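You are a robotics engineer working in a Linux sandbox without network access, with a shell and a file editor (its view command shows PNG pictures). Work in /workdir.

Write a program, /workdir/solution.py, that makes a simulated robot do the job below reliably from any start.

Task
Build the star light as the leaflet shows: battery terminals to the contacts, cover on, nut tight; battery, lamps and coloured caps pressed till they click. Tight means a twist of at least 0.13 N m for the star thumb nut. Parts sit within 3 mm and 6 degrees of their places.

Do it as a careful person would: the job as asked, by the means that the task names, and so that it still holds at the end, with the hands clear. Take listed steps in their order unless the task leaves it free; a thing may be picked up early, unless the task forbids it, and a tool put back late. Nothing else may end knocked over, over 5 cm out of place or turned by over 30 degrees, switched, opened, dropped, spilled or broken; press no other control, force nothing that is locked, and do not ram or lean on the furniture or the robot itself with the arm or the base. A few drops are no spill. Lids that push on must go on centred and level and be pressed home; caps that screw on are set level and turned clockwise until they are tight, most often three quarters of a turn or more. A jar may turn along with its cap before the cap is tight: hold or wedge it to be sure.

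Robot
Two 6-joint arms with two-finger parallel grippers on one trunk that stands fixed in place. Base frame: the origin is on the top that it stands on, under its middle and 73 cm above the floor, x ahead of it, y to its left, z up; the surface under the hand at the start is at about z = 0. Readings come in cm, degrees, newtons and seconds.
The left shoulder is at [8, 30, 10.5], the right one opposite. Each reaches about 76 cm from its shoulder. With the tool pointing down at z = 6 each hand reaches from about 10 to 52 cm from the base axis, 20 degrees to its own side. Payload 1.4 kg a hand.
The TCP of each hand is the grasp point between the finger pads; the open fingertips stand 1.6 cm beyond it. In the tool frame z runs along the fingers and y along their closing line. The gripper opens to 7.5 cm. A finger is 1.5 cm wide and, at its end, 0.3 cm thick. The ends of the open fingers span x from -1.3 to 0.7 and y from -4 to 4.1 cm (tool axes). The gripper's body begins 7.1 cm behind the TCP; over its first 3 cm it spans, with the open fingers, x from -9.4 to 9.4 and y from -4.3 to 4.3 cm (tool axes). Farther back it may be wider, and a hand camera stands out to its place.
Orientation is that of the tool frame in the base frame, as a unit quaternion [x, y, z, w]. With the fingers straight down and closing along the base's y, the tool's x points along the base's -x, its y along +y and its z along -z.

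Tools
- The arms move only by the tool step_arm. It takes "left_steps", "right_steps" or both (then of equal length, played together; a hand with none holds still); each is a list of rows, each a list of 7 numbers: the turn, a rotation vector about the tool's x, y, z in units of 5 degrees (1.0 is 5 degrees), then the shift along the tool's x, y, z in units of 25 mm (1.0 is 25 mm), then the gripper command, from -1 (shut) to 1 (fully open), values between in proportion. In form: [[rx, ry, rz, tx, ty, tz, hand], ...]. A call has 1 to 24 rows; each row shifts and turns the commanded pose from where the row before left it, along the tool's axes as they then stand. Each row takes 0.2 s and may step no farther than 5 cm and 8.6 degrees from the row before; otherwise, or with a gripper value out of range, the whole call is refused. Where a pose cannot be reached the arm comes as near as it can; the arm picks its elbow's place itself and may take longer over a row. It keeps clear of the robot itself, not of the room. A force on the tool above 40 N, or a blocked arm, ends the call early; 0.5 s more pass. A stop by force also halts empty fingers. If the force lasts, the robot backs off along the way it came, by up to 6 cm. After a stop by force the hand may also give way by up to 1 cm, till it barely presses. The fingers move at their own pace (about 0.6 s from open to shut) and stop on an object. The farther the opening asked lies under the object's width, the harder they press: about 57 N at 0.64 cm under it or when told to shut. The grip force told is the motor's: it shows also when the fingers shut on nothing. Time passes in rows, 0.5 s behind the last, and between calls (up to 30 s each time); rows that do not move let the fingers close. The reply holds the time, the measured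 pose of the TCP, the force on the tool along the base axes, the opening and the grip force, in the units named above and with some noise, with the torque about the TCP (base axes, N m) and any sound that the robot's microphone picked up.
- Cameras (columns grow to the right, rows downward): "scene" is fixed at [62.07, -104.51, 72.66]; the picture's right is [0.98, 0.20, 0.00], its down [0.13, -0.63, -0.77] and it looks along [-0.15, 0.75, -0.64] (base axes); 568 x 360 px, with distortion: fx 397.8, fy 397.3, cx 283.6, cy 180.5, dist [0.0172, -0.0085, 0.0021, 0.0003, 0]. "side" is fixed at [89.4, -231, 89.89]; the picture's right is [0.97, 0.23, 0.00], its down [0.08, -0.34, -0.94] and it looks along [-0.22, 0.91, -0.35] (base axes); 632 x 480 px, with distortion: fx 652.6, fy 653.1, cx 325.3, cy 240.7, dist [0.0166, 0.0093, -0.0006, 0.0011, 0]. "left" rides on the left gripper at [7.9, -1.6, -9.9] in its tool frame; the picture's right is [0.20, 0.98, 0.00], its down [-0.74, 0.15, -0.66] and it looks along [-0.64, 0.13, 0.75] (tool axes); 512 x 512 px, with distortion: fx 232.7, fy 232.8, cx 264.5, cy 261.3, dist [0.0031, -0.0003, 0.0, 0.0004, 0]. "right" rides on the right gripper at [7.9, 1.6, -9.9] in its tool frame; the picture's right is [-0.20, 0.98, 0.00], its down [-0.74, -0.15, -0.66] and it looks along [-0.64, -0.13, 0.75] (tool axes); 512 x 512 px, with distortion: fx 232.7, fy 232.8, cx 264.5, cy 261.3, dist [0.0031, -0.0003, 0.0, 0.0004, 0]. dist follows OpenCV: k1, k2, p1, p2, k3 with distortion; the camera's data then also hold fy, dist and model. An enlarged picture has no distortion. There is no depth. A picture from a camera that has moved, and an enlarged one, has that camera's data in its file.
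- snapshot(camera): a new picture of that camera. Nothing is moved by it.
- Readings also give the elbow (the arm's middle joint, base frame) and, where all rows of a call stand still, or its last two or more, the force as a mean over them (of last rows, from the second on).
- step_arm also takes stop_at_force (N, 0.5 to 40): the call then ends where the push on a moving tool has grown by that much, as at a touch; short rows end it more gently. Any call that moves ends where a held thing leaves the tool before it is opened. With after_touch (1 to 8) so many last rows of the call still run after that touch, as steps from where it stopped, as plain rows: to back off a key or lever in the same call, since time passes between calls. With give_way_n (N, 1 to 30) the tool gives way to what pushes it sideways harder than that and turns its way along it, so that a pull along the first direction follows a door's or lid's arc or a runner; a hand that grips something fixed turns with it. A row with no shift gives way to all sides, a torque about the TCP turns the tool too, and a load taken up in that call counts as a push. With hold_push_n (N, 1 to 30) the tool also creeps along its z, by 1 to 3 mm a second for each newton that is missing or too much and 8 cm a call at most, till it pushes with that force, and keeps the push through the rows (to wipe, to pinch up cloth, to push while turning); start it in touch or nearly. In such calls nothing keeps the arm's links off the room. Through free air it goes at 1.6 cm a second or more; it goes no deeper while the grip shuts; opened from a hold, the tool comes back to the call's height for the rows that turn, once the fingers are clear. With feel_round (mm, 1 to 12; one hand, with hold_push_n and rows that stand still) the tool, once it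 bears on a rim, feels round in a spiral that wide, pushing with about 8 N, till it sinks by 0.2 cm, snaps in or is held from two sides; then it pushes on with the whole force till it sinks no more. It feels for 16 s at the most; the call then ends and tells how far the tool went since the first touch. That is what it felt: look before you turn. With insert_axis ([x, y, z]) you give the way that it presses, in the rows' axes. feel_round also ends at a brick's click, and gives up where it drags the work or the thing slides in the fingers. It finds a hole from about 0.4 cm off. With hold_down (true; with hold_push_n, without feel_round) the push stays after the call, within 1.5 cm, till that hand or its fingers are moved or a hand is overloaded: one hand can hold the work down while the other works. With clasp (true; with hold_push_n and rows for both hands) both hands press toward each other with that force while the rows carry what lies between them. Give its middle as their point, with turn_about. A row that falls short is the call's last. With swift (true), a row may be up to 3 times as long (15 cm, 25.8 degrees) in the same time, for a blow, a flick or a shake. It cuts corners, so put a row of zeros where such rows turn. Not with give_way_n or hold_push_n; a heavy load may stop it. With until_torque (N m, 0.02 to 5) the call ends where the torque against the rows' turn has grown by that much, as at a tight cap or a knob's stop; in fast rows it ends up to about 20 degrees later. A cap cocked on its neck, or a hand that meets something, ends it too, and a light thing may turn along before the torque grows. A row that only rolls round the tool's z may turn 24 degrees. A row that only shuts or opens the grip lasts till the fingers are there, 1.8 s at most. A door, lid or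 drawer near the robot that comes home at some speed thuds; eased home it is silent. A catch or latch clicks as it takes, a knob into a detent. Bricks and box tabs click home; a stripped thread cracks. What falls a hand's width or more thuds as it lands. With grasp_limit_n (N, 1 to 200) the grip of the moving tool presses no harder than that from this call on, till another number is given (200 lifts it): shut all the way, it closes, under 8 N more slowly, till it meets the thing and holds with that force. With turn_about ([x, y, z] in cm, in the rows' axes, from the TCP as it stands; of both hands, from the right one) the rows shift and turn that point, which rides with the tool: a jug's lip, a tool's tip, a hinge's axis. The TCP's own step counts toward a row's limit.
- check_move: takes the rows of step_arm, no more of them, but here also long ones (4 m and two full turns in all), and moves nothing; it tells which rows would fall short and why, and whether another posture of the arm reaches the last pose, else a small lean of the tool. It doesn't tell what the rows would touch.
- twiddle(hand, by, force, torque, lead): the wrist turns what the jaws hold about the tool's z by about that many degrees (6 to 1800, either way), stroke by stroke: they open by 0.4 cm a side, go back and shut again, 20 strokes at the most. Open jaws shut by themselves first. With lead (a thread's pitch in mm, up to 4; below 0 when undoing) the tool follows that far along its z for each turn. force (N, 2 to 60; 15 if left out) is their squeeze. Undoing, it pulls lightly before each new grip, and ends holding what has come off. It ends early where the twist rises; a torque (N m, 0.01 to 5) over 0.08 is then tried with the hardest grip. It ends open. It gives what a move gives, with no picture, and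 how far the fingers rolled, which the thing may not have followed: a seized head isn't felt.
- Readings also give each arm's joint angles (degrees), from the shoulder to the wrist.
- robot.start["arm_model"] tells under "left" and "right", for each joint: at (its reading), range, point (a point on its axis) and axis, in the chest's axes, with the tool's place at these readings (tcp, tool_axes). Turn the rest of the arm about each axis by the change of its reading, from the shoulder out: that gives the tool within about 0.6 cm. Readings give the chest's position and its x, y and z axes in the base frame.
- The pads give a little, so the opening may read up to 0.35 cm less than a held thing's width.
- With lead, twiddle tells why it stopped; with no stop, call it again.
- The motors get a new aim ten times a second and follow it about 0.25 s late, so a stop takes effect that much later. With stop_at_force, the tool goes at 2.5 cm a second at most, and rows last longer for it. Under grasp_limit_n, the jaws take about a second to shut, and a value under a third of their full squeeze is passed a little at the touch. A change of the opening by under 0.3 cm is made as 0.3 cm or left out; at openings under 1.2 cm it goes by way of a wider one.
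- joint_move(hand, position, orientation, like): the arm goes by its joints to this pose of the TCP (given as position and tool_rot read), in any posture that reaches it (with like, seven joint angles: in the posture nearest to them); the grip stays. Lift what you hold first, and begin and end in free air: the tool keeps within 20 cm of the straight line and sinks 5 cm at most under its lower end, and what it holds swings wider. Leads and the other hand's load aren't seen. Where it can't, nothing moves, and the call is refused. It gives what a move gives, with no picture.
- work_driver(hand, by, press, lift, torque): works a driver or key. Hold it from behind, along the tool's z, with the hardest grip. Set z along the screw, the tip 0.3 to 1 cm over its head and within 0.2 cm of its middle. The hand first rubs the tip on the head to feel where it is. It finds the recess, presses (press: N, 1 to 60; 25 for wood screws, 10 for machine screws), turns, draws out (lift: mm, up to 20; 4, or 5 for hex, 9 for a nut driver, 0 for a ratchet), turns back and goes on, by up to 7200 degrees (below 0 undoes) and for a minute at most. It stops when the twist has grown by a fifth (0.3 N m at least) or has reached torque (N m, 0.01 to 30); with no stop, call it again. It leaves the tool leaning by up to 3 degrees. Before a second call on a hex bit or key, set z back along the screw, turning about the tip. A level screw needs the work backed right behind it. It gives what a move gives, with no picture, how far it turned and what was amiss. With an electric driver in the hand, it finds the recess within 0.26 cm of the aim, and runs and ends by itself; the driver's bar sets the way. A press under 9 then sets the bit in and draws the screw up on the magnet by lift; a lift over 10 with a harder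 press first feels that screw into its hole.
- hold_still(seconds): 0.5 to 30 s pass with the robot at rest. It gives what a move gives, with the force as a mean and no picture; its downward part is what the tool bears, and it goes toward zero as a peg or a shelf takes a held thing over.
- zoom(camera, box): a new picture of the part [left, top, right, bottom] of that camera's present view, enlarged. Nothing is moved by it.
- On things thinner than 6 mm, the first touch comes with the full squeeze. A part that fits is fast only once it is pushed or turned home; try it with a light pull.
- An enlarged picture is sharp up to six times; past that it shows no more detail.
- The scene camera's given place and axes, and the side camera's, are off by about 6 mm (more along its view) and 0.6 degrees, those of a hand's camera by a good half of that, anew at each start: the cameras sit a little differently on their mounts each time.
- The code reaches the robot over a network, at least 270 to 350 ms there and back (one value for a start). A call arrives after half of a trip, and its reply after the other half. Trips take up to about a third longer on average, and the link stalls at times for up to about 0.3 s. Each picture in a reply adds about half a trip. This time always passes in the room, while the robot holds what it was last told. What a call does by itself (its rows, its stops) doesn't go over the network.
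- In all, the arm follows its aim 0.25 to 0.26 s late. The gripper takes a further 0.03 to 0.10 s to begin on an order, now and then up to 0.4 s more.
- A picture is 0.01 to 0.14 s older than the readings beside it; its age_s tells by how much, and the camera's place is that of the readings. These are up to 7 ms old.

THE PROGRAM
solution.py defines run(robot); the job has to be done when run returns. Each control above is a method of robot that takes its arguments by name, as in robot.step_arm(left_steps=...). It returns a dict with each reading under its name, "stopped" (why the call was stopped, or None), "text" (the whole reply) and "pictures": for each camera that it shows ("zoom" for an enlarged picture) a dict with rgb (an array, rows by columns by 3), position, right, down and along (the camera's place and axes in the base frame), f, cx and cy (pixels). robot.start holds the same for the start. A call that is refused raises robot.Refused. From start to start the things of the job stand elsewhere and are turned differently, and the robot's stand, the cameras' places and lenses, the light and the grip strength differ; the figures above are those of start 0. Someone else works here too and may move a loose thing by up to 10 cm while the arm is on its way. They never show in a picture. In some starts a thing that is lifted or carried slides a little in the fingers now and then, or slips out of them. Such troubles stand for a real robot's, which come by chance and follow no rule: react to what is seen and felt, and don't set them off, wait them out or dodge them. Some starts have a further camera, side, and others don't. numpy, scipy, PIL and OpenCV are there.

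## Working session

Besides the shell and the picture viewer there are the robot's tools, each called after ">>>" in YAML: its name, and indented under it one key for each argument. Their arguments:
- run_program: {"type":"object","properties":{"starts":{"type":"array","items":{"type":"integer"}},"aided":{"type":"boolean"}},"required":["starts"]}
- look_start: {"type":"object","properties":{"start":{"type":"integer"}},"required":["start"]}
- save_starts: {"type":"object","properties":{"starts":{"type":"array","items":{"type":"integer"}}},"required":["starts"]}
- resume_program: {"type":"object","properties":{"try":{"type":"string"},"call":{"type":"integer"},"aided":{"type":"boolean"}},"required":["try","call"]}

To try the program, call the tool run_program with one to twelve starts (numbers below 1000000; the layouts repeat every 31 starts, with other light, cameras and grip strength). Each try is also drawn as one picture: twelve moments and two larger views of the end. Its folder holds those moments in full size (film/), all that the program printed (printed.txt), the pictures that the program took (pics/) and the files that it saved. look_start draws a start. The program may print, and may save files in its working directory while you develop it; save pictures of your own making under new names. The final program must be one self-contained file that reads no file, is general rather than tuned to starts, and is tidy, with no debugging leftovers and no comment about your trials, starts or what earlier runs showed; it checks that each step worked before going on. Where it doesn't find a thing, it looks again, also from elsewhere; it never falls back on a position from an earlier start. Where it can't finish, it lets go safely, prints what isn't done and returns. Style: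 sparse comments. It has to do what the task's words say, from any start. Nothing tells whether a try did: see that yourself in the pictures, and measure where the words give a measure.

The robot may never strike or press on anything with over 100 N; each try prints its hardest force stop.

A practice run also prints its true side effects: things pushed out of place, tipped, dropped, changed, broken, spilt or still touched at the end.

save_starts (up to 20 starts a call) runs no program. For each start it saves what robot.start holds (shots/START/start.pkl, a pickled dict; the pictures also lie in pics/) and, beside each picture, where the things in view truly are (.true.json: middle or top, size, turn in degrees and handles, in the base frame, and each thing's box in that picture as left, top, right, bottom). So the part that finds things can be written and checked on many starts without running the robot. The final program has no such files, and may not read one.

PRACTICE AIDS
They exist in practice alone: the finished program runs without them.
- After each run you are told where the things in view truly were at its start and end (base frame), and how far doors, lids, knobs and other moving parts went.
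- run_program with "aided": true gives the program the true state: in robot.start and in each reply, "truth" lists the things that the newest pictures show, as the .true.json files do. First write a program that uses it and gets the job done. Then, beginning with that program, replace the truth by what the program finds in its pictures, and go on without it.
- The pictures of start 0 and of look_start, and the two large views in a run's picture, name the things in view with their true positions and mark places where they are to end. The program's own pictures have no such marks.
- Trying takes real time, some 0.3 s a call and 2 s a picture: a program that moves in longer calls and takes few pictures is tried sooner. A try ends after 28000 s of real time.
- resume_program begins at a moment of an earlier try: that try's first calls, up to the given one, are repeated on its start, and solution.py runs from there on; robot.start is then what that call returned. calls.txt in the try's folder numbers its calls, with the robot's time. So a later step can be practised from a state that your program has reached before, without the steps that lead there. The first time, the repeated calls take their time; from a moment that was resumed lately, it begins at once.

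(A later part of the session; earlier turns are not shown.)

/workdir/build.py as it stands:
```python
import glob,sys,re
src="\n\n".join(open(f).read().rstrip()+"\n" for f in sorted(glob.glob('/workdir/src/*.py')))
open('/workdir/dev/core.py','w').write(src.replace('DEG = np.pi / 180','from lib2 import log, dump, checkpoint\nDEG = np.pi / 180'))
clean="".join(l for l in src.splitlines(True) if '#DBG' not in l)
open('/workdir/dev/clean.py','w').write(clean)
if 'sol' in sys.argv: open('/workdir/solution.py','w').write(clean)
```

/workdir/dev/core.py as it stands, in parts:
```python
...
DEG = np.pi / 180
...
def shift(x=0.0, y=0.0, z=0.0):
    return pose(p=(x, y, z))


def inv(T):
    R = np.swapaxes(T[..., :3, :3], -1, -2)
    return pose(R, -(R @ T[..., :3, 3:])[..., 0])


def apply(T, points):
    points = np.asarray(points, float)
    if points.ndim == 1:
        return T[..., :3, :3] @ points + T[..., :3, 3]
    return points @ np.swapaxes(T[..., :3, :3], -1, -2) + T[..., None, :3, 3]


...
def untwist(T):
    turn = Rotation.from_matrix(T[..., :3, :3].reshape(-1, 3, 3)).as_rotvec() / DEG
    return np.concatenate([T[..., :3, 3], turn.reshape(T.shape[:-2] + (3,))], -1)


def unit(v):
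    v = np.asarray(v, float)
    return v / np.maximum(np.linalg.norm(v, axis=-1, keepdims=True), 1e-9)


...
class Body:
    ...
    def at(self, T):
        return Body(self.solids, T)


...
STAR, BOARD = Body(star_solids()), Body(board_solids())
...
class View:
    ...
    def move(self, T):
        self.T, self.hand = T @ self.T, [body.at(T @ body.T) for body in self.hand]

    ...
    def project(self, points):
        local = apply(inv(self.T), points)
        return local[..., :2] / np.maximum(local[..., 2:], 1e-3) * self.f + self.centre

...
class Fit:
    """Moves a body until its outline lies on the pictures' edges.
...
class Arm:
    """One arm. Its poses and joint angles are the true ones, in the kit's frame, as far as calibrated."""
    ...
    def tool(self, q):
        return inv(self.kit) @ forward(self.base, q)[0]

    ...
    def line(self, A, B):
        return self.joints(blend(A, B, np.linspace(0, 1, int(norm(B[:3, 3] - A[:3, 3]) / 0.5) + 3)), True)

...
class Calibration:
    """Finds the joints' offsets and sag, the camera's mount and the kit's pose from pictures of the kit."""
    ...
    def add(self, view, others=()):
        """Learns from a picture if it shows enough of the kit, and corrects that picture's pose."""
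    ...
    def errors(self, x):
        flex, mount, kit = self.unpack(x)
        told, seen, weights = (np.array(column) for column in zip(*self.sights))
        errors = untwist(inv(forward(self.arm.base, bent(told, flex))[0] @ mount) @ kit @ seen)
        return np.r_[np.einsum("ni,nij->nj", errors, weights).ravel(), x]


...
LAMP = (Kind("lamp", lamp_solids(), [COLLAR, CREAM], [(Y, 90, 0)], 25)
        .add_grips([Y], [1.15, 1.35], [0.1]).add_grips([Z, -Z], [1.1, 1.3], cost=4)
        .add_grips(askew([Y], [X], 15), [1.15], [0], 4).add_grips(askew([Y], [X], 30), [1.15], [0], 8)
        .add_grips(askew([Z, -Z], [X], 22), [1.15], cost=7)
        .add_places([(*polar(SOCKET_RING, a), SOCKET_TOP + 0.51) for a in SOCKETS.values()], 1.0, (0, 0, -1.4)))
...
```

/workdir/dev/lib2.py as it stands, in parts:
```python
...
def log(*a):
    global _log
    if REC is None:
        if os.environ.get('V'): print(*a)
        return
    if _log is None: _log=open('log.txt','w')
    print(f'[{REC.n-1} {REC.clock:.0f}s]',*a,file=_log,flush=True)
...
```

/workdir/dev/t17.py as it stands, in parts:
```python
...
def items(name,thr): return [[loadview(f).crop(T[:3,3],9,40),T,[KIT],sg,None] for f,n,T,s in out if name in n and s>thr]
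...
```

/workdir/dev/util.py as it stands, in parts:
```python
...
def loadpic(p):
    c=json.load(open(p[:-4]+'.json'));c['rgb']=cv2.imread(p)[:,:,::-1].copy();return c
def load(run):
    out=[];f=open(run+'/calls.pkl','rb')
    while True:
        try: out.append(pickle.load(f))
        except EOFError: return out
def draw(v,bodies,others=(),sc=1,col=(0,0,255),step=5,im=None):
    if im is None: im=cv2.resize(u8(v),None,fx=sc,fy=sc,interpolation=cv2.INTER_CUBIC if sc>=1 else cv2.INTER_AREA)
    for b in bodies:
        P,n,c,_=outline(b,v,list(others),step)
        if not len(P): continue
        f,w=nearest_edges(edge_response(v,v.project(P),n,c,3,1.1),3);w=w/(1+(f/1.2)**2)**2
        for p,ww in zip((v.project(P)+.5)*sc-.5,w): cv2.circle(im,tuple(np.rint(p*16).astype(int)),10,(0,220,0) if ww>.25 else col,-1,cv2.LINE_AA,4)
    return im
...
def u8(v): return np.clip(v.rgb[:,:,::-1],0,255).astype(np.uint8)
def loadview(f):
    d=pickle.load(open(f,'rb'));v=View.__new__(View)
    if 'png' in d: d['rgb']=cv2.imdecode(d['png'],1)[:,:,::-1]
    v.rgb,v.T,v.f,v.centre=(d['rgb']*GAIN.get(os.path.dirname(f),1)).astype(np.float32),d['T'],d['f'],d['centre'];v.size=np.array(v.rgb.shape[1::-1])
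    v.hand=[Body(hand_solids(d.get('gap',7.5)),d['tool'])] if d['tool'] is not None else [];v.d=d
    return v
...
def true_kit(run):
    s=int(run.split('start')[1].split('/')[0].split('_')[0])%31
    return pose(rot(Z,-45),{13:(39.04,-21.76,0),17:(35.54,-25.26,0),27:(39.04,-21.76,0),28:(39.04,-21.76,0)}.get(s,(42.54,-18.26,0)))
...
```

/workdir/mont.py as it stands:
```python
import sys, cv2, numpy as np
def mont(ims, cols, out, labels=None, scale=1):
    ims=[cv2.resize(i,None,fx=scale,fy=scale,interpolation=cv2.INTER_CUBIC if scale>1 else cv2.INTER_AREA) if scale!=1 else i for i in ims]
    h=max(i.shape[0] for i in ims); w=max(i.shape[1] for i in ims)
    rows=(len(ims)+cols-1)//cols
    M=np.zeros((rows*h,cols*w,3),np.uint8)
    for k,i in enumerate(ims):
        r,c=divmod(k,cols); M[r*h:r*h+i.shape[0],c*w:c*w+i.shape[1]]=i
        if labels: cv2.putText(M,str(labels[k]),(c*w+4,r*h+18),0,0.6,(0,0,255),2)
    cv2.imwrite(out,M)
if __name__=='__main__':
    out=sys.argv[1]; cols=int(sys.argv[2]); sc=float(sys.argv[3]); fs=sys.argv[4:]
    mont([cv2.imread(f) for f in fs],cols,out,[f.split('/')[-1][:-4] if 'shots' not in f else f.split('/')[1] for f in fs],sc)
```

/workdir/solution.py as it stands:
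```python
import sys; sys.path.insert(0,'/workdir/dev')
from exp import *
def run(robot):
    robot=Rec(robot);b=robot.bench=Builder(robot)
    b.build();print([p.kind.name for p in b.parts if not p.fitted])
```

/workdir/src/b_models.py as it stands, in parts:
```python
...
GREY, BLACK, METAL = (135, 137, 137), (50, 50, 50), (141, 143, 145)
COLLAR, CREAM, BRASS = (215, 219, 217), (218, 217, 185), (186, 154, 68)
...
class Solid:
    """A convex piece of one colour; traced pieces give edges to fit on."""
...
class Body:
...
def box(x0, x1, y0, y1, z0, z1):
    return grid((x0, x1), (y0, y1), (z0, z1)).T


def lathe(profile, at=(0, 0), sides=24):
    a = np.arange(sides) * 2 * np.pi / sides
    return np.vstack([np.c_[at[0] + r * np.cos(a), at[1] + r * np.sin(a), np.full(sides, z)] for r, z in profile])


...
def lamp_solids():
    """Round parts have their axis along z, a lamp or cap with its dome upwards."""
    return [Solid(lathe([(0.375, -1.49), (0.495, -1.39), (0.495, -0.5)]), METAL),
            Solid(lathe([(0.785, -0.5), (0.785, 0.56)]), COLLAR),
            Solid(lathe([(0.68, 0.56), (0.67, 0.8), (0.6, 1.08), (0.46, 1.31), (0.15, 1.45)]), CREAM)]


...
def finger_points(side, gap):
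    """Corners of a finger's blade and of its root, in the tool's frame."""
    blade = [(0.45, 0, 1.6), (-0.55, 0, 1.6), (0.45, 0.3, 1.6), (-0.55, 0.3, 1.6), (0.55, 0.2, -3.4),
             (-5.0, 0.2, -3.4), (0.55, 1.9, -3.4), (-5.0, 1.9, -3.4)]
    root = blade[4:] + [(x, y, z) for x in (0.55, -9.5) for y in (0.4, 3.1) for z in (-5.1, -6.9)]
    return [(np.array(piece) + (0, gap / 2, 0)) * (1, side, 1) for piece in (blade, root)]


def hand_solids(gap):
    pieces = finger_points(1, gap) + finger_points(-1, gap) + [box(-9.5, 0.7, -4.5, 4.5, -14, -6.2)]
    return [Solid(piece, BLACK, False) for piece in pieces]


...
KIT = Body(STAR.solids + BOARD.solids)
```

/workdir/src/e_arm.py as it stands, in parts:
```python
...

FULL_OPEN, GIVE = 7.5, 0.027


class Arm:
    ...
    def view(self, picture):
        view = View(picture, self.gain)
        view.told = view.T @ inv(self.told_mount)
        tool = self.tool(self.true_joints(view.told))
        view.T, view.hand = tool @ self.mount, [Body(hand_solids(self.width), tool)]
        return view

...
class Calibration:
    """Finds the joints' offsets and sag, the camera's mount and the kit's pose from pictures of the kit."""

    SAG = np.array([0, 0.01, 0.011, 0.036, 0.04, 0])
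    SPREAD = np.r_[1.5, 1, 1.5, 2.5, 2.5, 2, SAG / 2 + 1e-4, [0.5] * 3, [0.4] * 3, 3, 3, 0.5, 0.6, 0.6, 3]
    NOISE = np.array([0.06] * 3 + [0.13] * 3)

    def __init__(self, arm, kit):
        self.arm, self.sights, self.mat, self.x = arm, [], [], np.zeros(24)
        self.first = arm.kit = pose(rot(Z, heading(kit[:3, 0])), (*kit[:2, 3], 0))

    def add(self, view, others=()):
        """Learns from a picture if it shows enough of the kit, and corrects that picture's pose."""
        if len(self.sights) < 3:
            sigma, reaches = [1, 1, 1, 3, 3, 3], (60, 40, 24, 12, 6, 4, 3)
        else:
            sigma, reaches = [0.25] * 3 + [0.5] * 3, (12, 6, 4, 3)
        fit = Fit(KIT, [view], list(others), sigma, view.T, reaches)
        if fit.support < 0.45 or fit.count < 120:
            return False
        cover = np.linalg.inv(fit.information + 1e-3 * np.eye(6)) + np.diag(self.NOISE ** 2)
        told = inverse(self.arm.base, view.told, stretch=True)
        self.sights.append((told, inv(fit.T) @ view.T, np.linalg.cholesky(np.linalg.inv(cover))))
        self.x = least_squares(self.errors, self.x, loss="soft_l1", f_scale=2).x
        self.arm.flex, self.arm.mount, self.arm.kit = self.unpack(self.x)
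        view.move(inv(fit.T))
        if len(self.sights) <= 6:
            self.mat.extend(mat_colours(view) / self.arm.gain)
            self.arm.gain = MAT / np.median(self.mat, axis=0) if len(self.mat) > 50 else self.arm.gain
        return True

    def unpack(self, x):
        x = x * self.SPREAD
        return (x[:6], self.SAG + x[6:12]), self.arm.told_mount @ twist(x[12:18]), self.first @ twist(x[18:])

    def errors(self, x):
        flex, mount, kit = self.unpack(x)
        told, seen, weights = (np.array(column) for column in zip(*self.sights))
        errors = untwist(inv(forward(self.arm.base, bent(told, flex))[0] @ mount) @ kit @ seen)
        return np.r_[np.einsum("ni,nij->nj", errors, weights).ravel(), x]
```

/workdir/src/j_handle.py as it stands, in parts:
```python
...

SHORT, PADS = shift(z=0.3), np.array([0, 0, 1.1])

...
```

View /workdir/m.png

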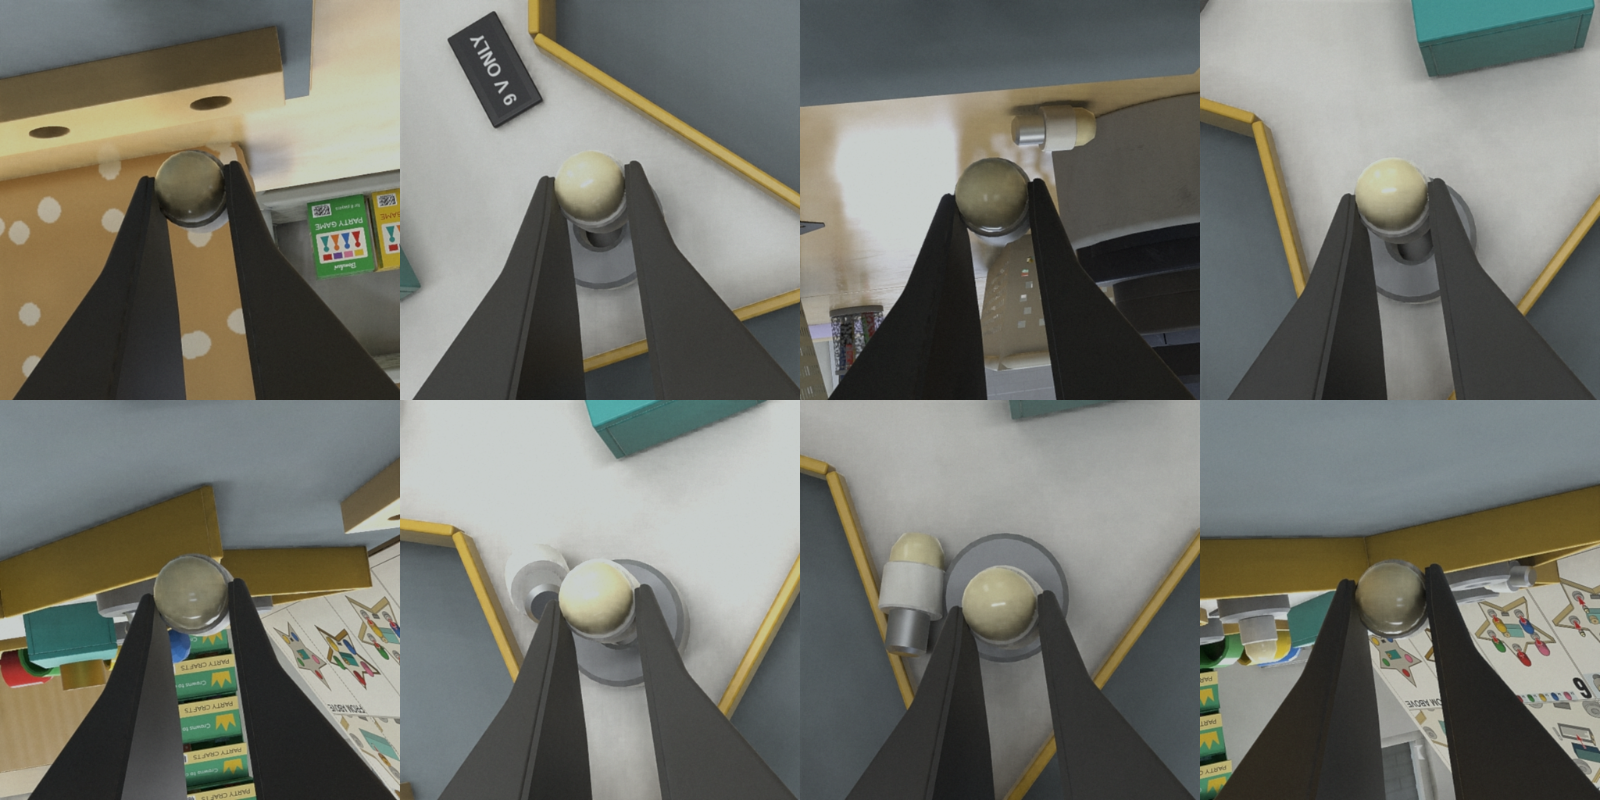

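```bash
cd /workdir; python3 - <<'E'
import json
t=json.load(open('shots/7/pics/000_scene.true.json')) if __import__('os').path.exists('shots/7/pics/000_scene.true.json') else None
import glob
if t is None: 
    f=glob.glob('shots/7/**/*scene*.true.json',recursive=True);print(f);t=json.load(open(f[0]))
L=t if isinstance(t,list) else [x for v in t.values() if isinstance(v,list) for x in v]
for x in L:
    if isinstance(x,dict): print({k:v for k,v in x.items() if k!='box'})
E
grep -h "in hand [bcn]" runs/020_start7/log.txt runs/020_start12/log.txt | sed 's/  */ /g' | cut -c1-170 | head -20; grep -h TRUTH runs/019_start7/log.txt | tail -4 | cut -c1-400
```

```text
{'name': 'star battery cover', 'centre': [20.0, 7.6, 2.0], 'size': [8.0, 4.0, 2.3], 'yaw': -64.0, 'tilt': 12, 'foot_top_z': [0.0, 4.1]}
{'name': 'block battery', 'centre': [22.5, -4.2, 1.8], 'size': [4.8, 2.6, 1.7], 'yaw': 49.0, 'tilt': 0, 'foot_top_z': [0.9, 2.6]}
{'name': 'star thumb nut', 'centre': [17.4, -12.6, 1.6], 'size': [2.4, 2.4, 1.4], 'yaw': 95.0, 'tilt': 0, 'foot_top_z': [0.9, 2.3]}
{'name': 'push-in lamp', 'centre': [7.4, 0.8, 0.8], 'size': [1.6, 1.6, 3.0], 'yaw': -49.0, 'tilt': 90, 'foot_top_z': [-0.3, 1.8]}
{'name': 'red lamp cap', 'centre': [63.1, -45.4, 2.8], 'size': [3.9, 3.7, 4.6], 'yaw': 158.0, 'tilt': 90, 'foot_top_z': [0.9, 4.6]}
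{'name': 'push-in lamp', 'centre': [12.2, -8.4, 1.7], 'size': [1.6, 1.6, 3.0], 'yaw': 126.0, 'tilt': 90, 'foot_top_z': [0.7, 2.6]}
{'name': 'green lamp cap', 'centre': [55.3, -33.3, 2.8], 'size': [3.9, 3.7, 4.6], 'yaw': 83.0, 'tilt': 90, 'foot_top_z': [0.9, 4.6]}
{'name': 'push-in lamp', 'centre': [17.1, -3.8, 1.7], 'size': [1.6, 1.6, 3.0], 'yaw': 59.0, 'tilt': 90, 'foot_top_z': [0.7, 2.6]}
{'name': 'yellow lamp cap', 'centre': [63.4, -32.8, 2.8], 'size': [3.9, 3.7, 4.6], 'yaw': 121.0, 'tilt': 90, 'foot_top_z': [0.9, 4.6]}
{'name': 'push-in lamp', 'centre': [21.8, -10.5, 1.7], 'size': [1.6, 1.6, 3.0], 'yaw': 30.0, 'tilt': 90, 'foot_top_z': [0.7, 2.6]}
{'name': 'blue lamp cap', 'centre': [70.9, -34.8, 2.8], 'size': [3.9, 3.7, 4.6], 'yaw': 175.0, 'tilt': 90, 'foot_top_z': [0.9, 4.6]}
{'name': 'push-in lamp', 'centre': [26.1, 9.0, 1.7], 'size': [1.6, 1.6, 3.0], 'yaw': -45.0, 'tilt': 90, 'foot_top_z': [0.7, 2.6]}
{'name': 'pink lamp cap', 'centre': [53.1, -43.2, 2.8], 'size': [3.9, 3.7, 4.6], 'yaw': 29.0, 'tilt': 90, 'foot_top_z': [0.9, 4.6]}
{'name': 'star light case', 'centre': [43.6, -17.2, 3.3], 'size': [30.5, 29.0, 4.8], 'yaw': -45.0, 'tilt': 0, 'foot_top_z': [0.9, 5.7]}
{'name': 'star light kit board', 'centre': [43.3, -17.5, 1.1], 'size': [68.0, 32.0, 2.1], 'yaw': -45.0, 'tilt': 0, 'foot_top_z': [0.0, 2.1]}
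{'name': 'kraft party bag', 'centre': [46.3, 19.4, 5.9], 'corners': [[44.7, 27.0, 0.1], [38.7, 21.0, 13.1], [47.9, 11.8, 13.1], [53.9, 17.8, 3.4]], 'top_z': 13.1}
[44 87s] in hand battery 0.43 0.44 dp [-0.24 -0.16 -0.15] dz [0.55 0.74 0. ] at [-0.25 -0.16 1.14] 2.52
[47 93s] in hand battery 0.62 0.61 dp [-0.03 -0.02 0.04] dz [-0.04 0.3 0. ] at [-0.28 -0.18 1.19] 2.52
[73 131s] in hand cover 0.87 0.87 dp [-0.13 -0.15 -0.11] dz [ 0.07 -0.13 0. ] at [-0.22 -0.15 1.55] 3.93
[89 160s] in hand cover 0.83 0.78 dp [ 0.11 -0.13 -0.02] dz [ 1.43 -0.66 0. ] at [ 0.17 -0.13 1.31] 3.93
[93 169s] in hand cover 0.7 0.66 dp [-0.01 -0.01 0.02] dz [0.04 0.14 0. ] at [ 0.16 -0.15 1.33] 3.93
[125 211s] in hand nut 0.36 0.47 dp [-0.16 -0.12 -0.14] dz [2.04 2.03 0.06] at [-0.26 -0.12 1.15] 2.24
[128 217s] in hand nut 0.29 0.37 dp [ 0.04 0.02 -0.03] dz [5.34 2.38 0.56] at [-0.22 -0.1 1.12] 2.24
[45 86s] in hand battery 0.62 0.59 dp [ 0.13 0.03 -0.09] dz [-0.18 -0.59 0. ] at [0.08 0.03 1.12] 2.51
[48 90s] in hand battery 0.65 0.62 dp [-0.04 -0.01 0.04] dz [ 0.53 0.21 -0. ] at [0.03 0.02 1.16] 2.51
[90 150s] in hand cover 0.71 0.67 dp [-0.05 0.03 -0.24] dz [-0.25 0.16 0. ] at [0.07 0.03 1.05] 3.91
[93 156s] in hand cover 0.81 0.73 dp [0.01 0. 0.01] dz [ 0.13 0.13 -0. ] at [0.08 0.03 1.06] 3.91
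[118 188s] in hand nut 0.52 0.58 dp [-0.08 0.03 -0.2 ] dz [-0.17 0.05 0. ] at [-0.11 0.03 1. ] 2.17
[121 194s] in hand nut 0.35 0.43 dp [ 0.04 0.04 -0.05] dz [-3.31 12.33 1.47] at [-0.07 0.07 0.95] 2.17grep: runs/019_start7/log.txt: No such file or directory
```

```bash
cd /workdir; export OMP_NUM_THREADS=1; python3 build.py; cat > dev/t25.py <<'E'
from util import *
R='/workdir/runs/020_start7/'
ims=[]
for cp,d in ((265,268),(339,342),(468,471),(528,531),(623,626)):
    st=pickle.load(open(R+f'cp{cp}.pkl','rb'));H=st['parts'][st['held']]['in_hand']
    v=loadview(R+f'd{d:04d}_hand.pkl');tool=v.hand[0].T;others=[STAR.at(st['star']),BOARD]
    start=tool@shift(y=-.15)@H
    crop=v.crop(start[:3,3],4,200)
    f=Fit(LAMP.shape.at(start),[crop],others,[.2,.08,.2,1,1.5,1],tool@shift(z=1),(20,10,6,4,3),step=4)
    print(cp,H[:3,3],H[:3,2],'dp',(inv(tool)@f.T-H)[:3,3],(inv(tool)@f.T-H)[:3,2]/DEG,f.support,f.count)
    ims+=[draw(crop,[LAMP.shape.at(start)],others,1.4),draw(crop,[LAMP.shape.at(f.T)],others,1.4)]
mont(ims[0::2]+ims[1::2],5,'/workdir/m.png')
E
python3 dev/t25.py
```

```text
265 [-0.05  0.    1.2 ] [ 0.7   0.   -0.71] dp [ 0.1  -0.13  0.22] [-0.1  -0.34 -0.1 ] 0.204090078719143 185
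339 [ 0.14 -0.    1.46] [ 0.7   0.   -0.71] dp [ 0.16 -0.12 -0.1 ] [-0.49  0.17 -0.48] 0.21578949360980054 201
468 [-0.03  0.    1.24] [ 0.63 -0.   -0.77] dp [-0.19 -0.19  0.47] [-1.54  0.02 -1.21] 0.4834543178027371 164
528 [-0.07  0.    1.21] [ 0.64  0.   -0.77] dp [-0.22 -0.18  0.49] [-0.72 -0.12 -0.59] 0.36215517511799866 159
623 [-0.09  0.    1.22] [ 0.64  0.   -0.77] dp [-0.07 -0.14  0.16] [ 0.56 -0.04  0.47] 0.23935800057429005 167
```

View /workdir/m.png

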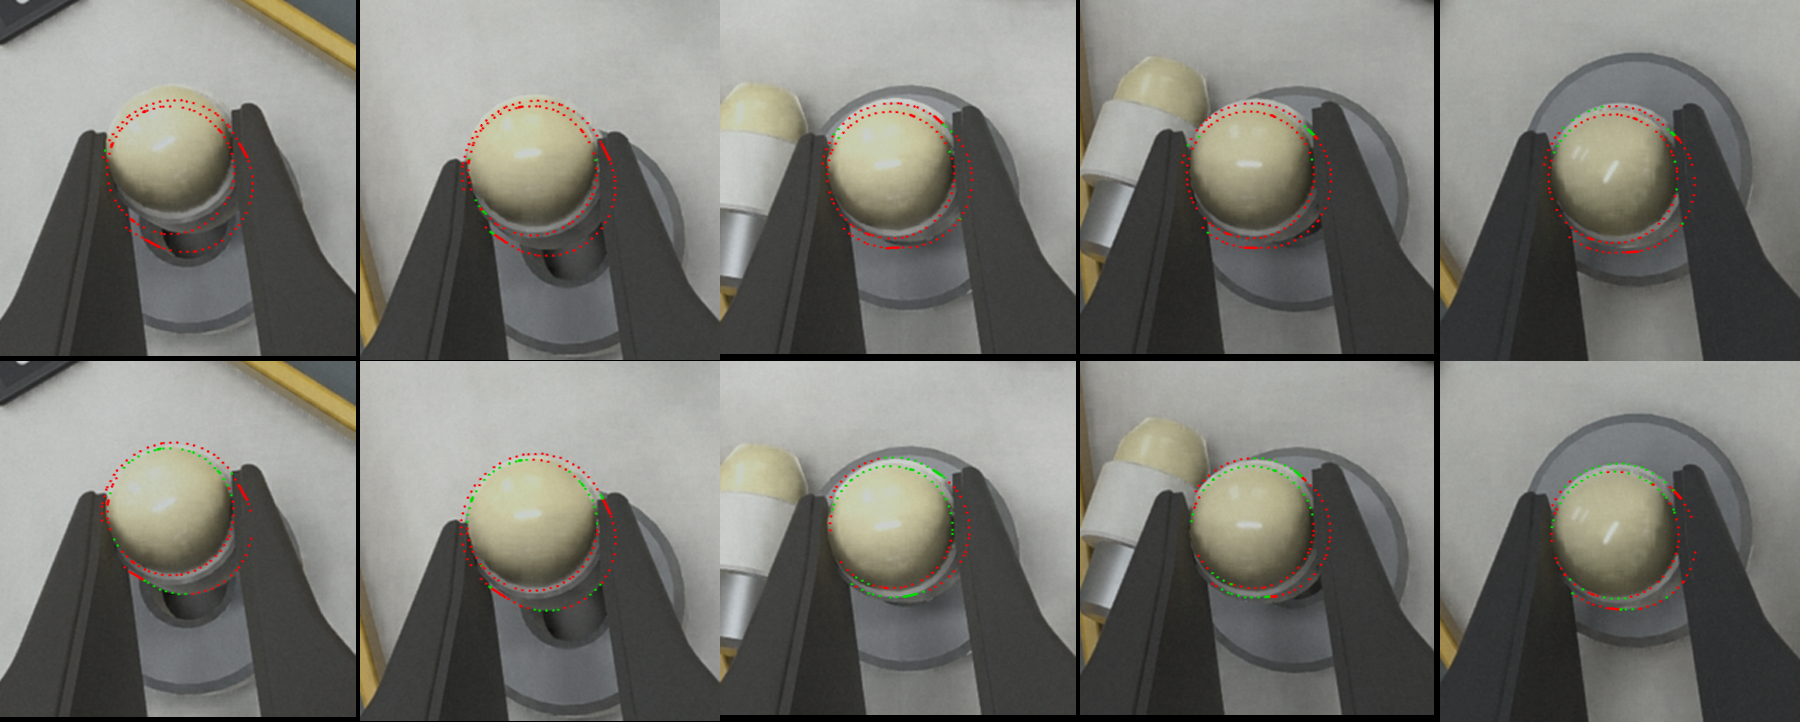

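```bash
cd /workdir; export OMP_NUM_THREADS=1; cat > dev/t26.py <<'E'
from util import *
ims=[]
for f in ['020_start7/d0268_hand','020_start7/d0047_hand','020_start7/d0255_sight','020_start12/d0048_hand','020_start12/d0121_hand','020_start7/d0285_sight']:
    v=loadview('/workdir/runs/'+f+'.pkl');tool=v.hand[0].T;gap=v.d['gap']
    im=u8(v).copy()
    for s in (1,-1):
        P=apply(tool,finger_points(s,gap)[0]);px=v.project(P)
        for a,b in ((0,1),(1,3),(3,2),(2,0),(0,4),(1,5),(2,6),(3,7)):
            cv2.line(im,tuple(np.rint(px[a]*16).astype(int)),tuple(np.rint(px[b]*16).astype(int)),(0,0,255),1,cv2.LINE_AA,4)
    ims.append(np.clip(im.astype(float)**.6*255**.4,0,255).astype(np.uint8));print(gap)
mont(ims,3,'/workdir/m.png')
E
python3 dev/t26.py
```

```text
1.4
2.52
3.98
2.51
2.17
3.02
```

View /workdir/m.png

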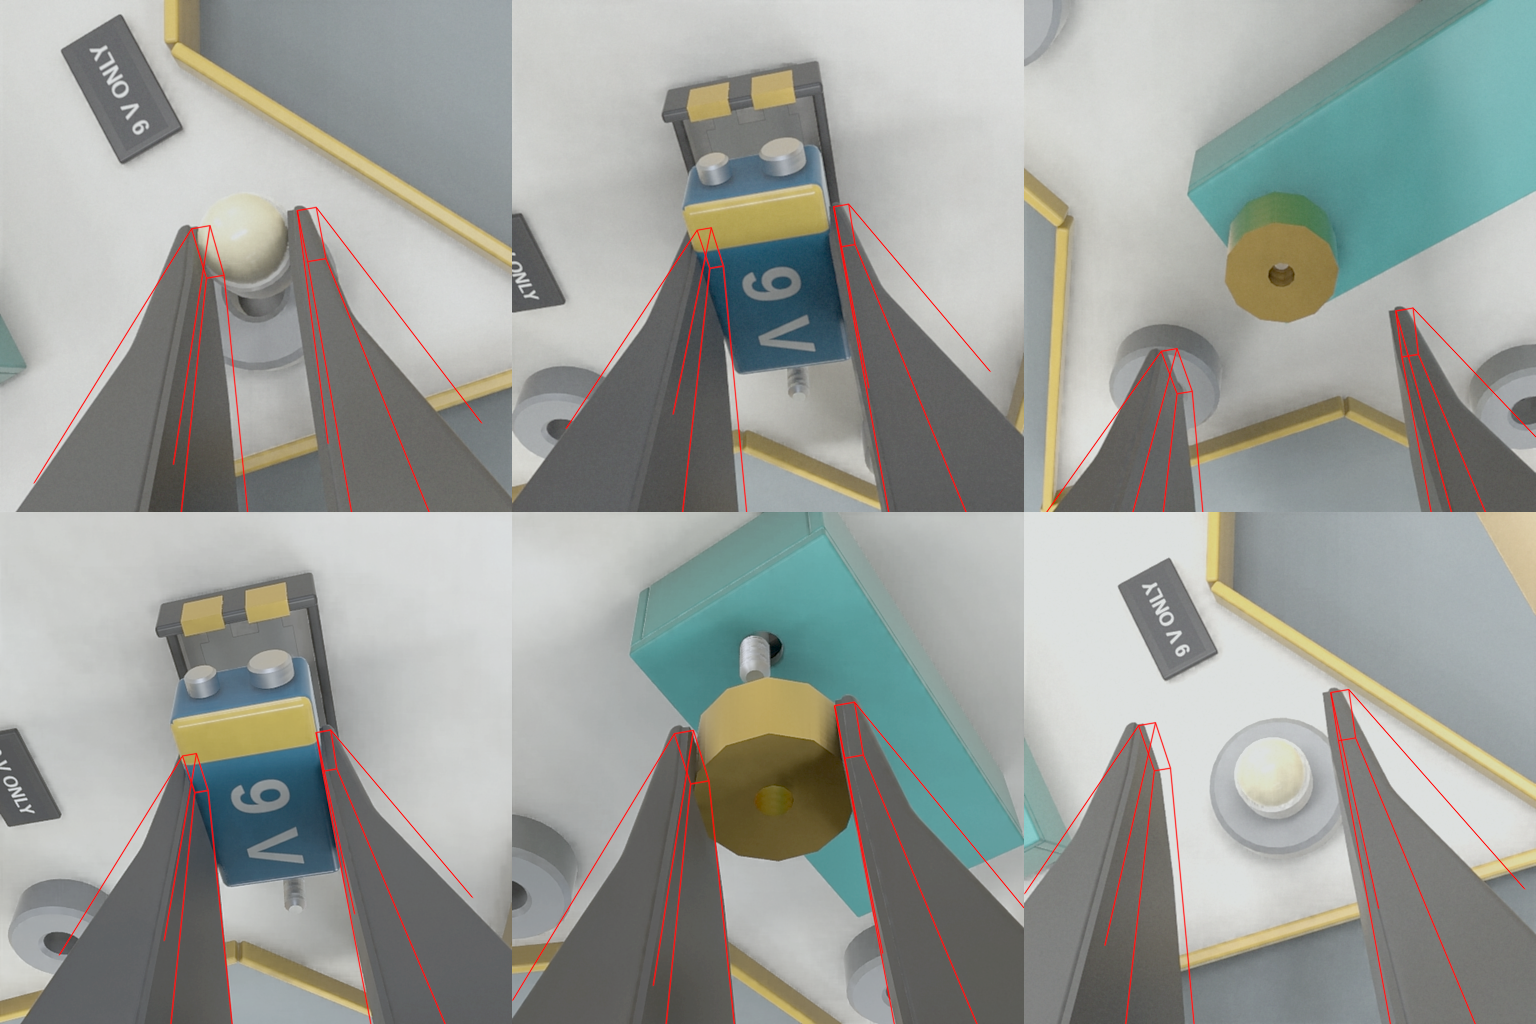

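```bash
cd /workdir; export OMP_NUM_THREADS=1; cat dev/off.py; python3 - <<'E'
import re
p='src/b_models.py';s=open(p).read()
s=s.replace('''Solid(lathe([(0.68, 0.56), (0.67, 0.8), (0.6, 1.08), (0.46, 1.31), (0.15, 1.45)]), CREAM)]''','''Solid(lathe([(0.655, 0.56), (0.655, 0.82), (0.58, 1.1), (0.42, 1.33), (0.15, 1.46)]), CREAM)]''')
s=s.replace('''def hand_solids(gap):''','''def fingertip_solids(gap):
    tip = np.vstack([box(-0.55, 0.45, 0, 0.27, 1.58, 1.59), box(-2.4, 0.5, 0.05, 0.78, -0.61, -0.6)])
    return [Solid((tip + (0, gap / 2, 0)) * (1, side, 1), BLACK) for side in (1, -1)]


def hand_solids(gap):''')
open(p,'w').write(s)
p='src/e_arm.py';s=open(p).read()
s=s.replace('''    """Finds the joints' offsets and sag, the camera's mount and the kit's pose from pictures of the kit."""''','''    """Finds the joints' offsets and sag, the camera's mount and the kit's pose from pictures of kit and fingers."""''')
s=s.replace('''        self.arm, self.sights, self.mat, self.x = arm, [], [], np.zeros(24)''','''        self.arm, self.sights, self.tips, self.mat, self.x = arm, [], [], [], np.zeros(24)''')
s=s.replace('''        self.x = least_squares(self.errors, self.x, loss="soft_l1", f_scale=2).x
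        self.arm.flex, self.arm.mount, self.arm.kit = self.unpack(self.x)
        view.move(inv(fit.T))
''','''        view.move(inv(fit.T))
        self.add_fingers(view)
        self.x = least_squares(self.errors, self.x, loss="soft_l1", f_scale=2).x
        self.arm.flex, self.arm.mount, self.arm.kit = self.unpack(self.x)
''')
s=s.replace('''    def unpack(self, x):''','''    def add_fingers(self, view):
        fingers, bare = Body(fingertip_solids(self.arm.width), view.hand[0].T), copy.copy(view)
        bare.hand = []
        fit = Fit(fingers, [bare], [KIT], [0.4, 0.4] + [1e-3] * 4, view.T, (12, 6, 4, 3), step=2)
        log('fingers', round(fit.support, 2), fit.count, apply(inv(view.T) @ fit.T, TIPS))  #DBG
        if fit.support > 0.4:
            self.tips.append(unit(apply(inv(view.T) @ fit.T, TIPS)))

    def unpack(self, x):''')
s=s.replace('''        return np.r_[np.einsum("ni,nij->nj", errors, weights).ravel(), x]''','''        tips = (unit(apply(inv(mount), TIPS)) - np.median(self.tips, axis=0)) / (0.002, 0.005, 1) if self.tips else []
        return np.r_[np.einsum("ni,nij->nj", errors, weights).ravel(), tips, x]''')
s=s.replace('FULL_OPEN, GIVE = 7.5, 0.027','FULL_OPEN, GIVE = 7.5, 0.027\nPADS, TIPS = 1.1 * Z, 1.6 * Z')
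open(p,'w').write(s)
p='src/j_handle.py';s=open(p).read()
s=s.replace('SHORT, PADS = shift(z=0.3), np.array([0, 0, 1.1])','SHORT = shift(z=0.3)')
open(p,'w').write(s)
E
python3 build.py; ls runs/020_start7/pics | head -12; ls runs/008_start3/pics | head -5
```

```text
"""offline: restore a checkpoint"""
from util import *
import lib2
def offline(path,n=None,cls=None):
    st=pickle.load(open(path,'rb'))
    class R: start=st['start']
    b=(cls or Handler)(R);vars(b.arm).update(st['arm'])
    for p,d in zip(b.parts,st['parts']):
        vars(p).update(d);p.body=None if d['body'] is None else p.kind.shape.at(d['body'])
    b.held=None if st['held'] is None else b.parts[st['held']];b.perches=st['perches'];b.lookouts=st['lookouts'];b.star=STAR.at(st.get('star',np.eye(4)));b.lay_ground()
    if n is not None:
        b.arm.reply=[c[3] for c in load(os.path.dirname(path)) if c[0]<=n and 'right_position' in c[3]][-1]
    return b
000_left.json
000_left.png
000_right.json
000_right.png
000_scene.json
000_scene.png
000_side.json
000_side.png
005_scene.json
005_scene.png
008_right.json
008_right.png
000_left.json
000_left.png
000_right.json
000_right.png
000_scene.json
```

```bash
cd /workdir; export OMP_NUM_THREADS=1; cat > dev/t27.py <<'E'
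from util import *
import core
for run in ('020_start7','020_start12'):
  for use in (0,1):
    R='/workdir/runs/'+run+'/';C=load(R)
    cp=sorted(glob.glob(R+'cp*.pkl'),key=lambda f:int(f.split('cp')[-1][:-4]))[0];st=pickle.load(open(cp,'rb'))
    class Rb: start=st['start']
    arm=Arm(Rb,'right');cal=Calibration(arm,st['cal']['first'])
    if not use: cal.add_fingers=lambda v:None
    for n,name,kw,d in C[:st['n']]:
        if 'right_position' in d: arm.reply=d
        if name=='snapshot' and kw['camera']=='right':
            cal.add(arm.view(loadpic(R+f'pics/{n:03d}_right.png')))
    e=cal.errors(cal.x)
    print(run,use,len(cal.sights),len(cal.tips),'cost',(e**2).sum().round(1),'flex',arm.flex[0],'mount',untwist(inv(arm.told_mount)@arm.mount),'kit',untwist(inv(true_kit(run))@arm.kit))
    if use: print(np.array(cal.tips).T*14, unit(apply(inv(arm.mount),TIPS))*14)
E
V= python3 dev/t27.py
```

```text
Traceback (most recent call last):
  File "/workdir/dev/t27.py", line 13, in <module>
    cal.add(arm.view(loadpic(R+f'pics/{n:03d}_right.png')))
                     ~~~~~~~^^^^^^^^^^^^^^^^^^^^^^^^^^^^^
  File "/workdir/dev/util.py", line 8, in loadpic
    c=json.load(open(p[:-4]+'.json'));c['rgb']=cv2.imread(p)[:,:,::-1].copy();return c
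                ~~~~^^^^^^^^^^^^^^^^
FileNotFoundError: [Errno 2] No such file or directory: '/workdir/runs/020_start7/pics/006_right.json'
```

```bash
cd /workdir; ls runs/020_start7/pics | grep png | tr '\n' ' ' | cut -c1-1500; echo; head -12 runs/020_start7/calls.txt | cut -c1-100; du -sh runs
```

```text
000_left.png 000_right.png 000_scene.png 000_side.png 005_scene.png 008_right.png 012_right.png 014_right.png 018_right.png 020_right.png 023_right.png 025_right.png 026_zoom.png 028_zoom.png 029_zoom.png 031_zoom.png 032_zoom.png 033_zoom.png 034_zoom.png 036_zoom.png 038_right.png 039_zoom.png 041_zoom.png 042_zoom.png 044_zoom.png 045_zoom.png 048_right.png 049_zoom.png 058_zoom.png 062_zoom.png 063_right.png 064_zoom.png 076_right.png 077_zoom.png 080_right.png 081_zoom.png 093_zoom.png 103_right.png 104_zoom.png 112_zoom.png 117_zoom.png 118_right.png 119_zoom.png 130_right.png 131_zoom.png 134_right.png 135_zoom.png 137_right.png 138_zoom.png 140_right.png 141_zoom.png 152_zoom.png 156_zoom.png 157_right.png 158_zoom.png 174_right.png 175_zoom.png 186_right.png 187_zoom.png 197_right.png 198_zoom.png 208_right.png 209_zoom.png 219_right.png 220_zoom.png 231_right.png 232_zoom.png 242_right.png 243_zoom.png 253_right.png 254_zoom.png 264_right.png 265_zoom.png 275_right.png 276_zoom.png 285_right.png 286_zoom.png 296_right.png 297_zoom.png 299_right.png 300_zoom.png 308_zoom.png 311_zoom.png 312_right.png 313_zoom.png 328_right.png 329_zoom.png 333_right.png 334_zoom.png 349_right.png 350_zoom.png 354_right.png 355_zoom.png 369_right.png 370_zoom.png 372_right.png 373_zoom.png 374_zoom.png 375_zoom.png 386_zoom.png 389_zoom.png 391_zoom.png 392_right.png 393_zoom.png 410_right.png 411_zoom.png 415_right.png 416_zoom.png 417_zoom.png 418_zoom.png 422_right.png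 423_zoom.pn

1 2.9 s step_arm
2 6.5 s step_arm
3 9.5 s step_arm
4 9.8 s snapshot
5 15.0 s step_arm
6 15.3 s snapshot
7 21.5 s step_arm
8 23.1 s step_arm
9 23.4 s snapshot
10 26.5 s step_arm
11 26.8 s snapshot
12 32.2 s step_arm
760M	runs
```

```bash
cd /workdir; export OMP_NUM_THREADS=1; python3 - <<'E'
s=open('dev/t27.py').read()
s=s.replace("    for n,name,kw,d in C","    pics=iter(sorted(glob.glob(R+'pics/*_right.png'))[1:])\n    for n,name,kw,d in C").replace("loadpic(R+f'pics/{n:03d}_right.png')","loadpic(next(pics))")
open('dev/t27.py','w').write(s)
E
python3 dev/t27.py
```

```text
020_start7 0 8 0 cost 36.4 flex [-0.1   0.34 -0.81  0.49  0.8   1.93] mount [ 0.02  0.12 -0.25  0.23 -0.28 -0.14] kit [ 0.19 -0.26  0.33 -0.25  0.57 -0.37]
020_start7 1 8 4 cost 45.8 flex [-0.11  0.28 -0.67  0.41  0.84  1.31] mount [ 0.23  0.1  -0.24  0.22 -0.66  0.21] kit [ 0.22 -0.27  0.27 -0.3   0.5  -0.31]
[[-0.01 -0.02 -0.02 -0.02]
 [-1.43 -1.45 -1.47 -1.52]
 [13.93 13.92 13.92 13.92]] [ 0.02 -1.48 13.92]
020_start12 0 8 0 cost 20.9 flex [ 0.2   0.35 -1.22  0.15  2.88 -1.08] mount [-0.3  -0.11 -0.48  0.53  0.11  0.09] kit [ 0.88 -0.29  0.37 -0.19  0.2  -0.63]
020_start12 1 8 0 cost 20.9 flex [ 0.2   0.35 -1.22  0.15  2.88 -1.08] mount [-0.3  -0.11 -0.48  0.53  0.11  0.09] kit [ 0.88 -0.29  0.37 -0.19  0.2  -0.63]
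[] [ 0.23 -1.12 13.95]
```

```bash
cd /workdir; export OMP_NUM_THREADS=1; cat >> dev/t27.py <<'E'
    if use:
        ims=globals().get('ims',[])
        for f in sorted(glob.glob(R+'pics/*_right.png'))[1:5]:
            v=arm.view(loadpic(f));T=v.hand[0].T;v.hand=[];B=Body(fingertip_solids(7.5),T)
            fit=Fit(B,[v],[KIT],[0.4, 0.4] + [1e-3] * 4, v.T, (12, 6, 4, 3), step=2);print(fit.support,fit.count)
            ims.append(draw(v,[B.at(fit.T)],[KIT],3,step=2)[550:900,480:1150])
mont(ims,2,'/workdir/m.png')
E
sed -i 's/^    if use:\n        ims/XX/' dev/t27.py; python3 - <<'E'
s=open('/workdir/dev/t27.py').read().replace("C[:st['n']]:","C[:st['n']]:").replace("v=arm.view(loadpic(f));","arm.reply=C[3][3] if 'right_position' in C[3][3] else C[2][3];v=arm.view(loadpic(f));")
open('/workdir/dev/t27.py','w').write(s)
E
python3 dev/t27.py | grep -v flex
```

```text
[[-0.01 -0.02 -0.02 -0.02]
 [-1.43 -1.45 -1.47 -1.52]
 [13.93 13.92 13.92 13.92]] [ 0.02 -1.48 13.92]
0.34554918215753105 171
0.35586577497358746 171
0.3052168723288513 171
0.3551055838731805 171
[] [ 0.23 -1.12 13.95]
0.3961418060322603 168
0.3231769371439979 168
0.2891998927269955 168
0.3128948777745932 168
```

View /workdir/m.png

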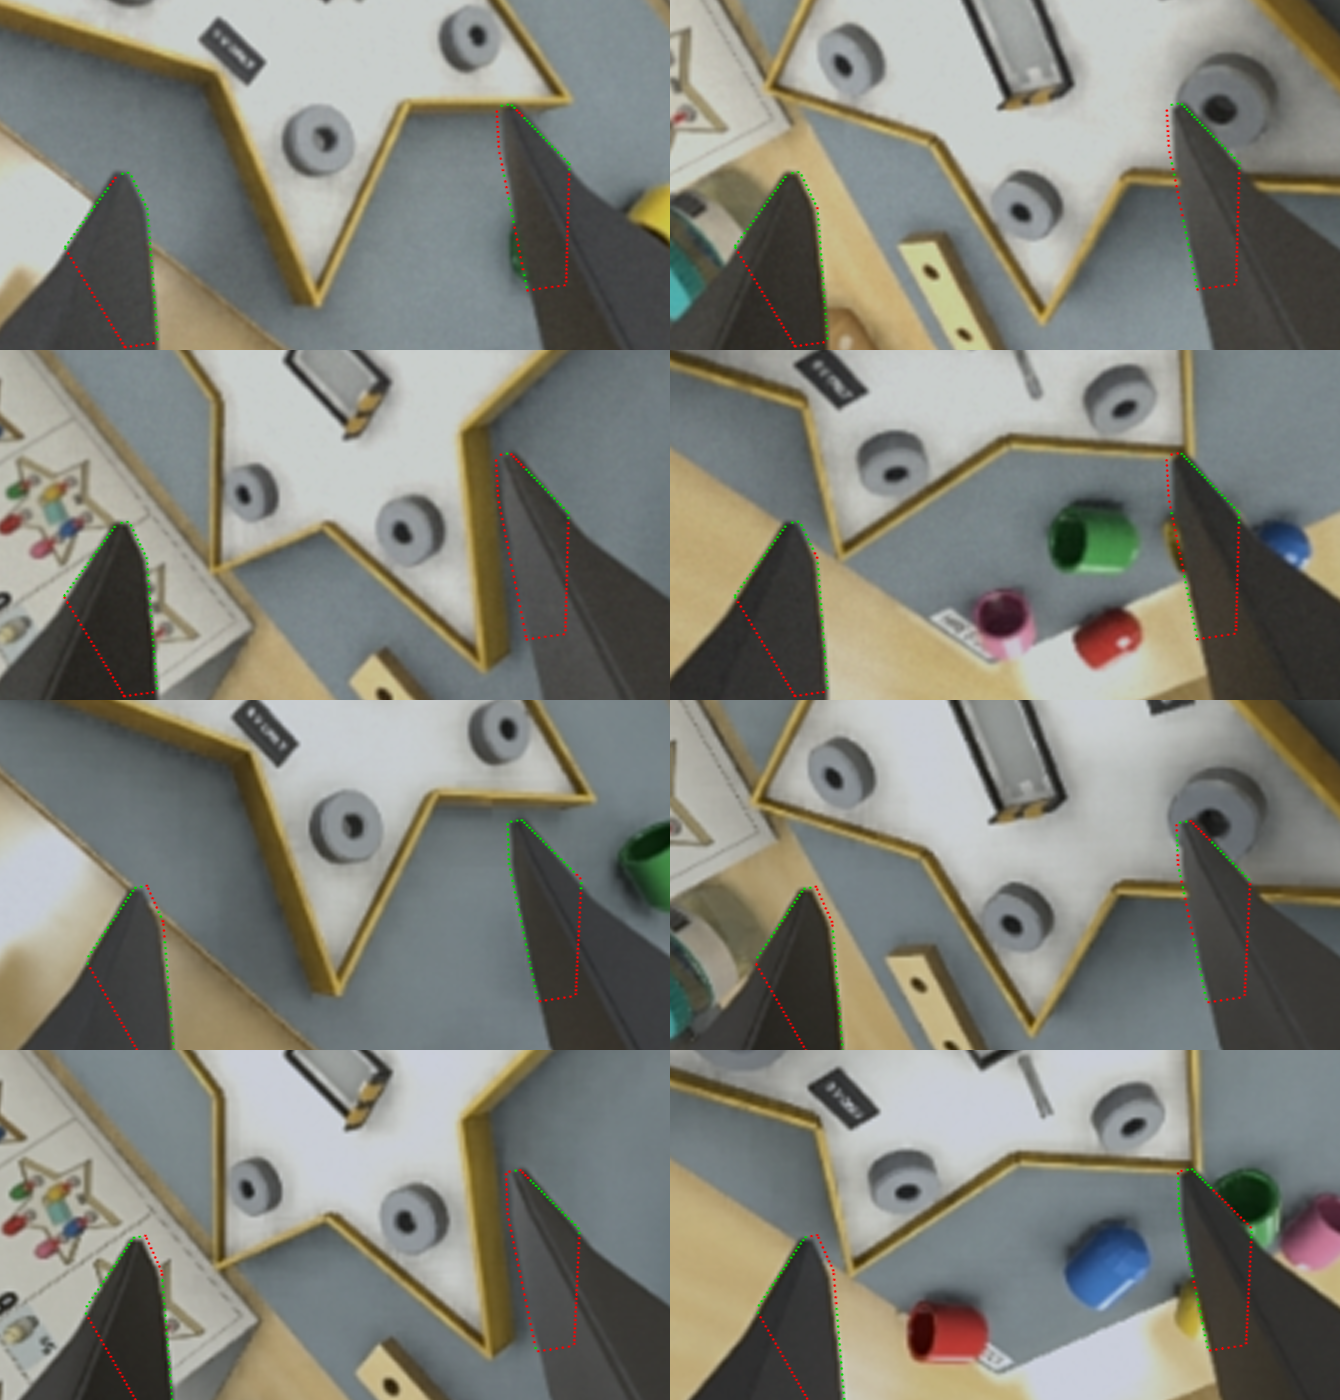

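```bash
cd /workdir; export OMP_NUM_THREADS=1; python3 - <<'E'
p='src/b_models.py';s=open(p).read()
a=s.index('def fingertip_solids');b=s.index('def hand_solids')
s=s[:a]+'''def fingertip_solids(gap):
    end, waist, root = (box(x, 0.47, *y, z, z) + (0, gap / 2, 0) for x, y, z in (
        (-0.55, (0.07, 0.27), 1.58), (-2.4, (0.1, 0.76), -0.6), (-5, (0.2, 1.8), -3.4)))
    return [Solid(np.vstack([waist, piece]) * (1, side, 1), BLACK, piece is end)
            for piece in (end, root) for side in (1, -1)]


'''+s[b:]
open(p,'w').write(s)
p='src/e_arm.py';s=open(p).read()
s=s.replace("[0.4, 0.4] + [1e-3] * 4","[0.4] * 3 + [1e-3] * 3")
open(p,'w').write(s)
E
python3 build.py; sed -i 's/\[0.4, 0.4\] + \[1e-3\] \* 4/[.4]*3+[1e-3]*3/' dev/t27.py; python3 dev/t27.py
```

```text
020_start7 0 8 0 cost 36.4 flex [-0.1   0.34 -0.81  0.49  0.8   1.93] mount [ 0.02  0.12 -0.25  0.23 -0.28 -0.14] kit [ 0.19 -0.26  0.33 -0.25  0.57 -0.37]
020_start7 1 8 8 cost 46.9 flex [-0.11  0.22 -0.56  0.38  0.85  1.27] mount [ 0.24  0.15 -0.28  0.23 -0.67  0.22] kit [ 0.2  -0.32  0.3  -0.32  0.48 -0.3 ]
[[-0.02 -0.03 -0.01 -0.03 -0.04 -0.04 -0.04 -0.04]
 [-1.54 -1.54 -1.53 -1.54 -1.56 -1.54 -1.56 -1.54]
 [13.92 13.91 13.92 13.91 13.91 13.92 13.91 13.91]] [ 0.01 -1.52 13.92]
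0.7061909106463756 100
0.733945090763352 100
0.5412966601638679 100
0.7156066909716544 100
020_start12 0 8 0 cost 20.9 flex [ 0.2   0.35 -1.22  0.15  2.88 -1.08] mount [-0.3  -0.11 -0.48  0.53  0.11  0.09] kit [ 0.88 -0.29  0.37 -0.19  0.2  -0.63]
020_start12 1 8 8 cost 21.9 flex [ 0.2   0.27 -1.07  0.11  2.89 -1.1 ] mount [-0.3  -0.05 -0.53  0.53  0.12  0.08] kit [ 0.86 -0.36  0.4  -0.21  0.18 -0.61]
[[ 0.22  0.22  0.25  0.22  0.21  0.22  0.22  0.23]
 [-1.26 -1.24 -1.21 -1.22 -1.25 -1.24 -1.26 -1.23]
 [13.94 13.94 13.95 13.95 13.94 13.94 13.94 13.94]] [ 0.22 -1.17 13.95]
0.789480758632474 99
0.6780020555977818 98
0.5471307545405066 100
0.6605687195104147 98
```

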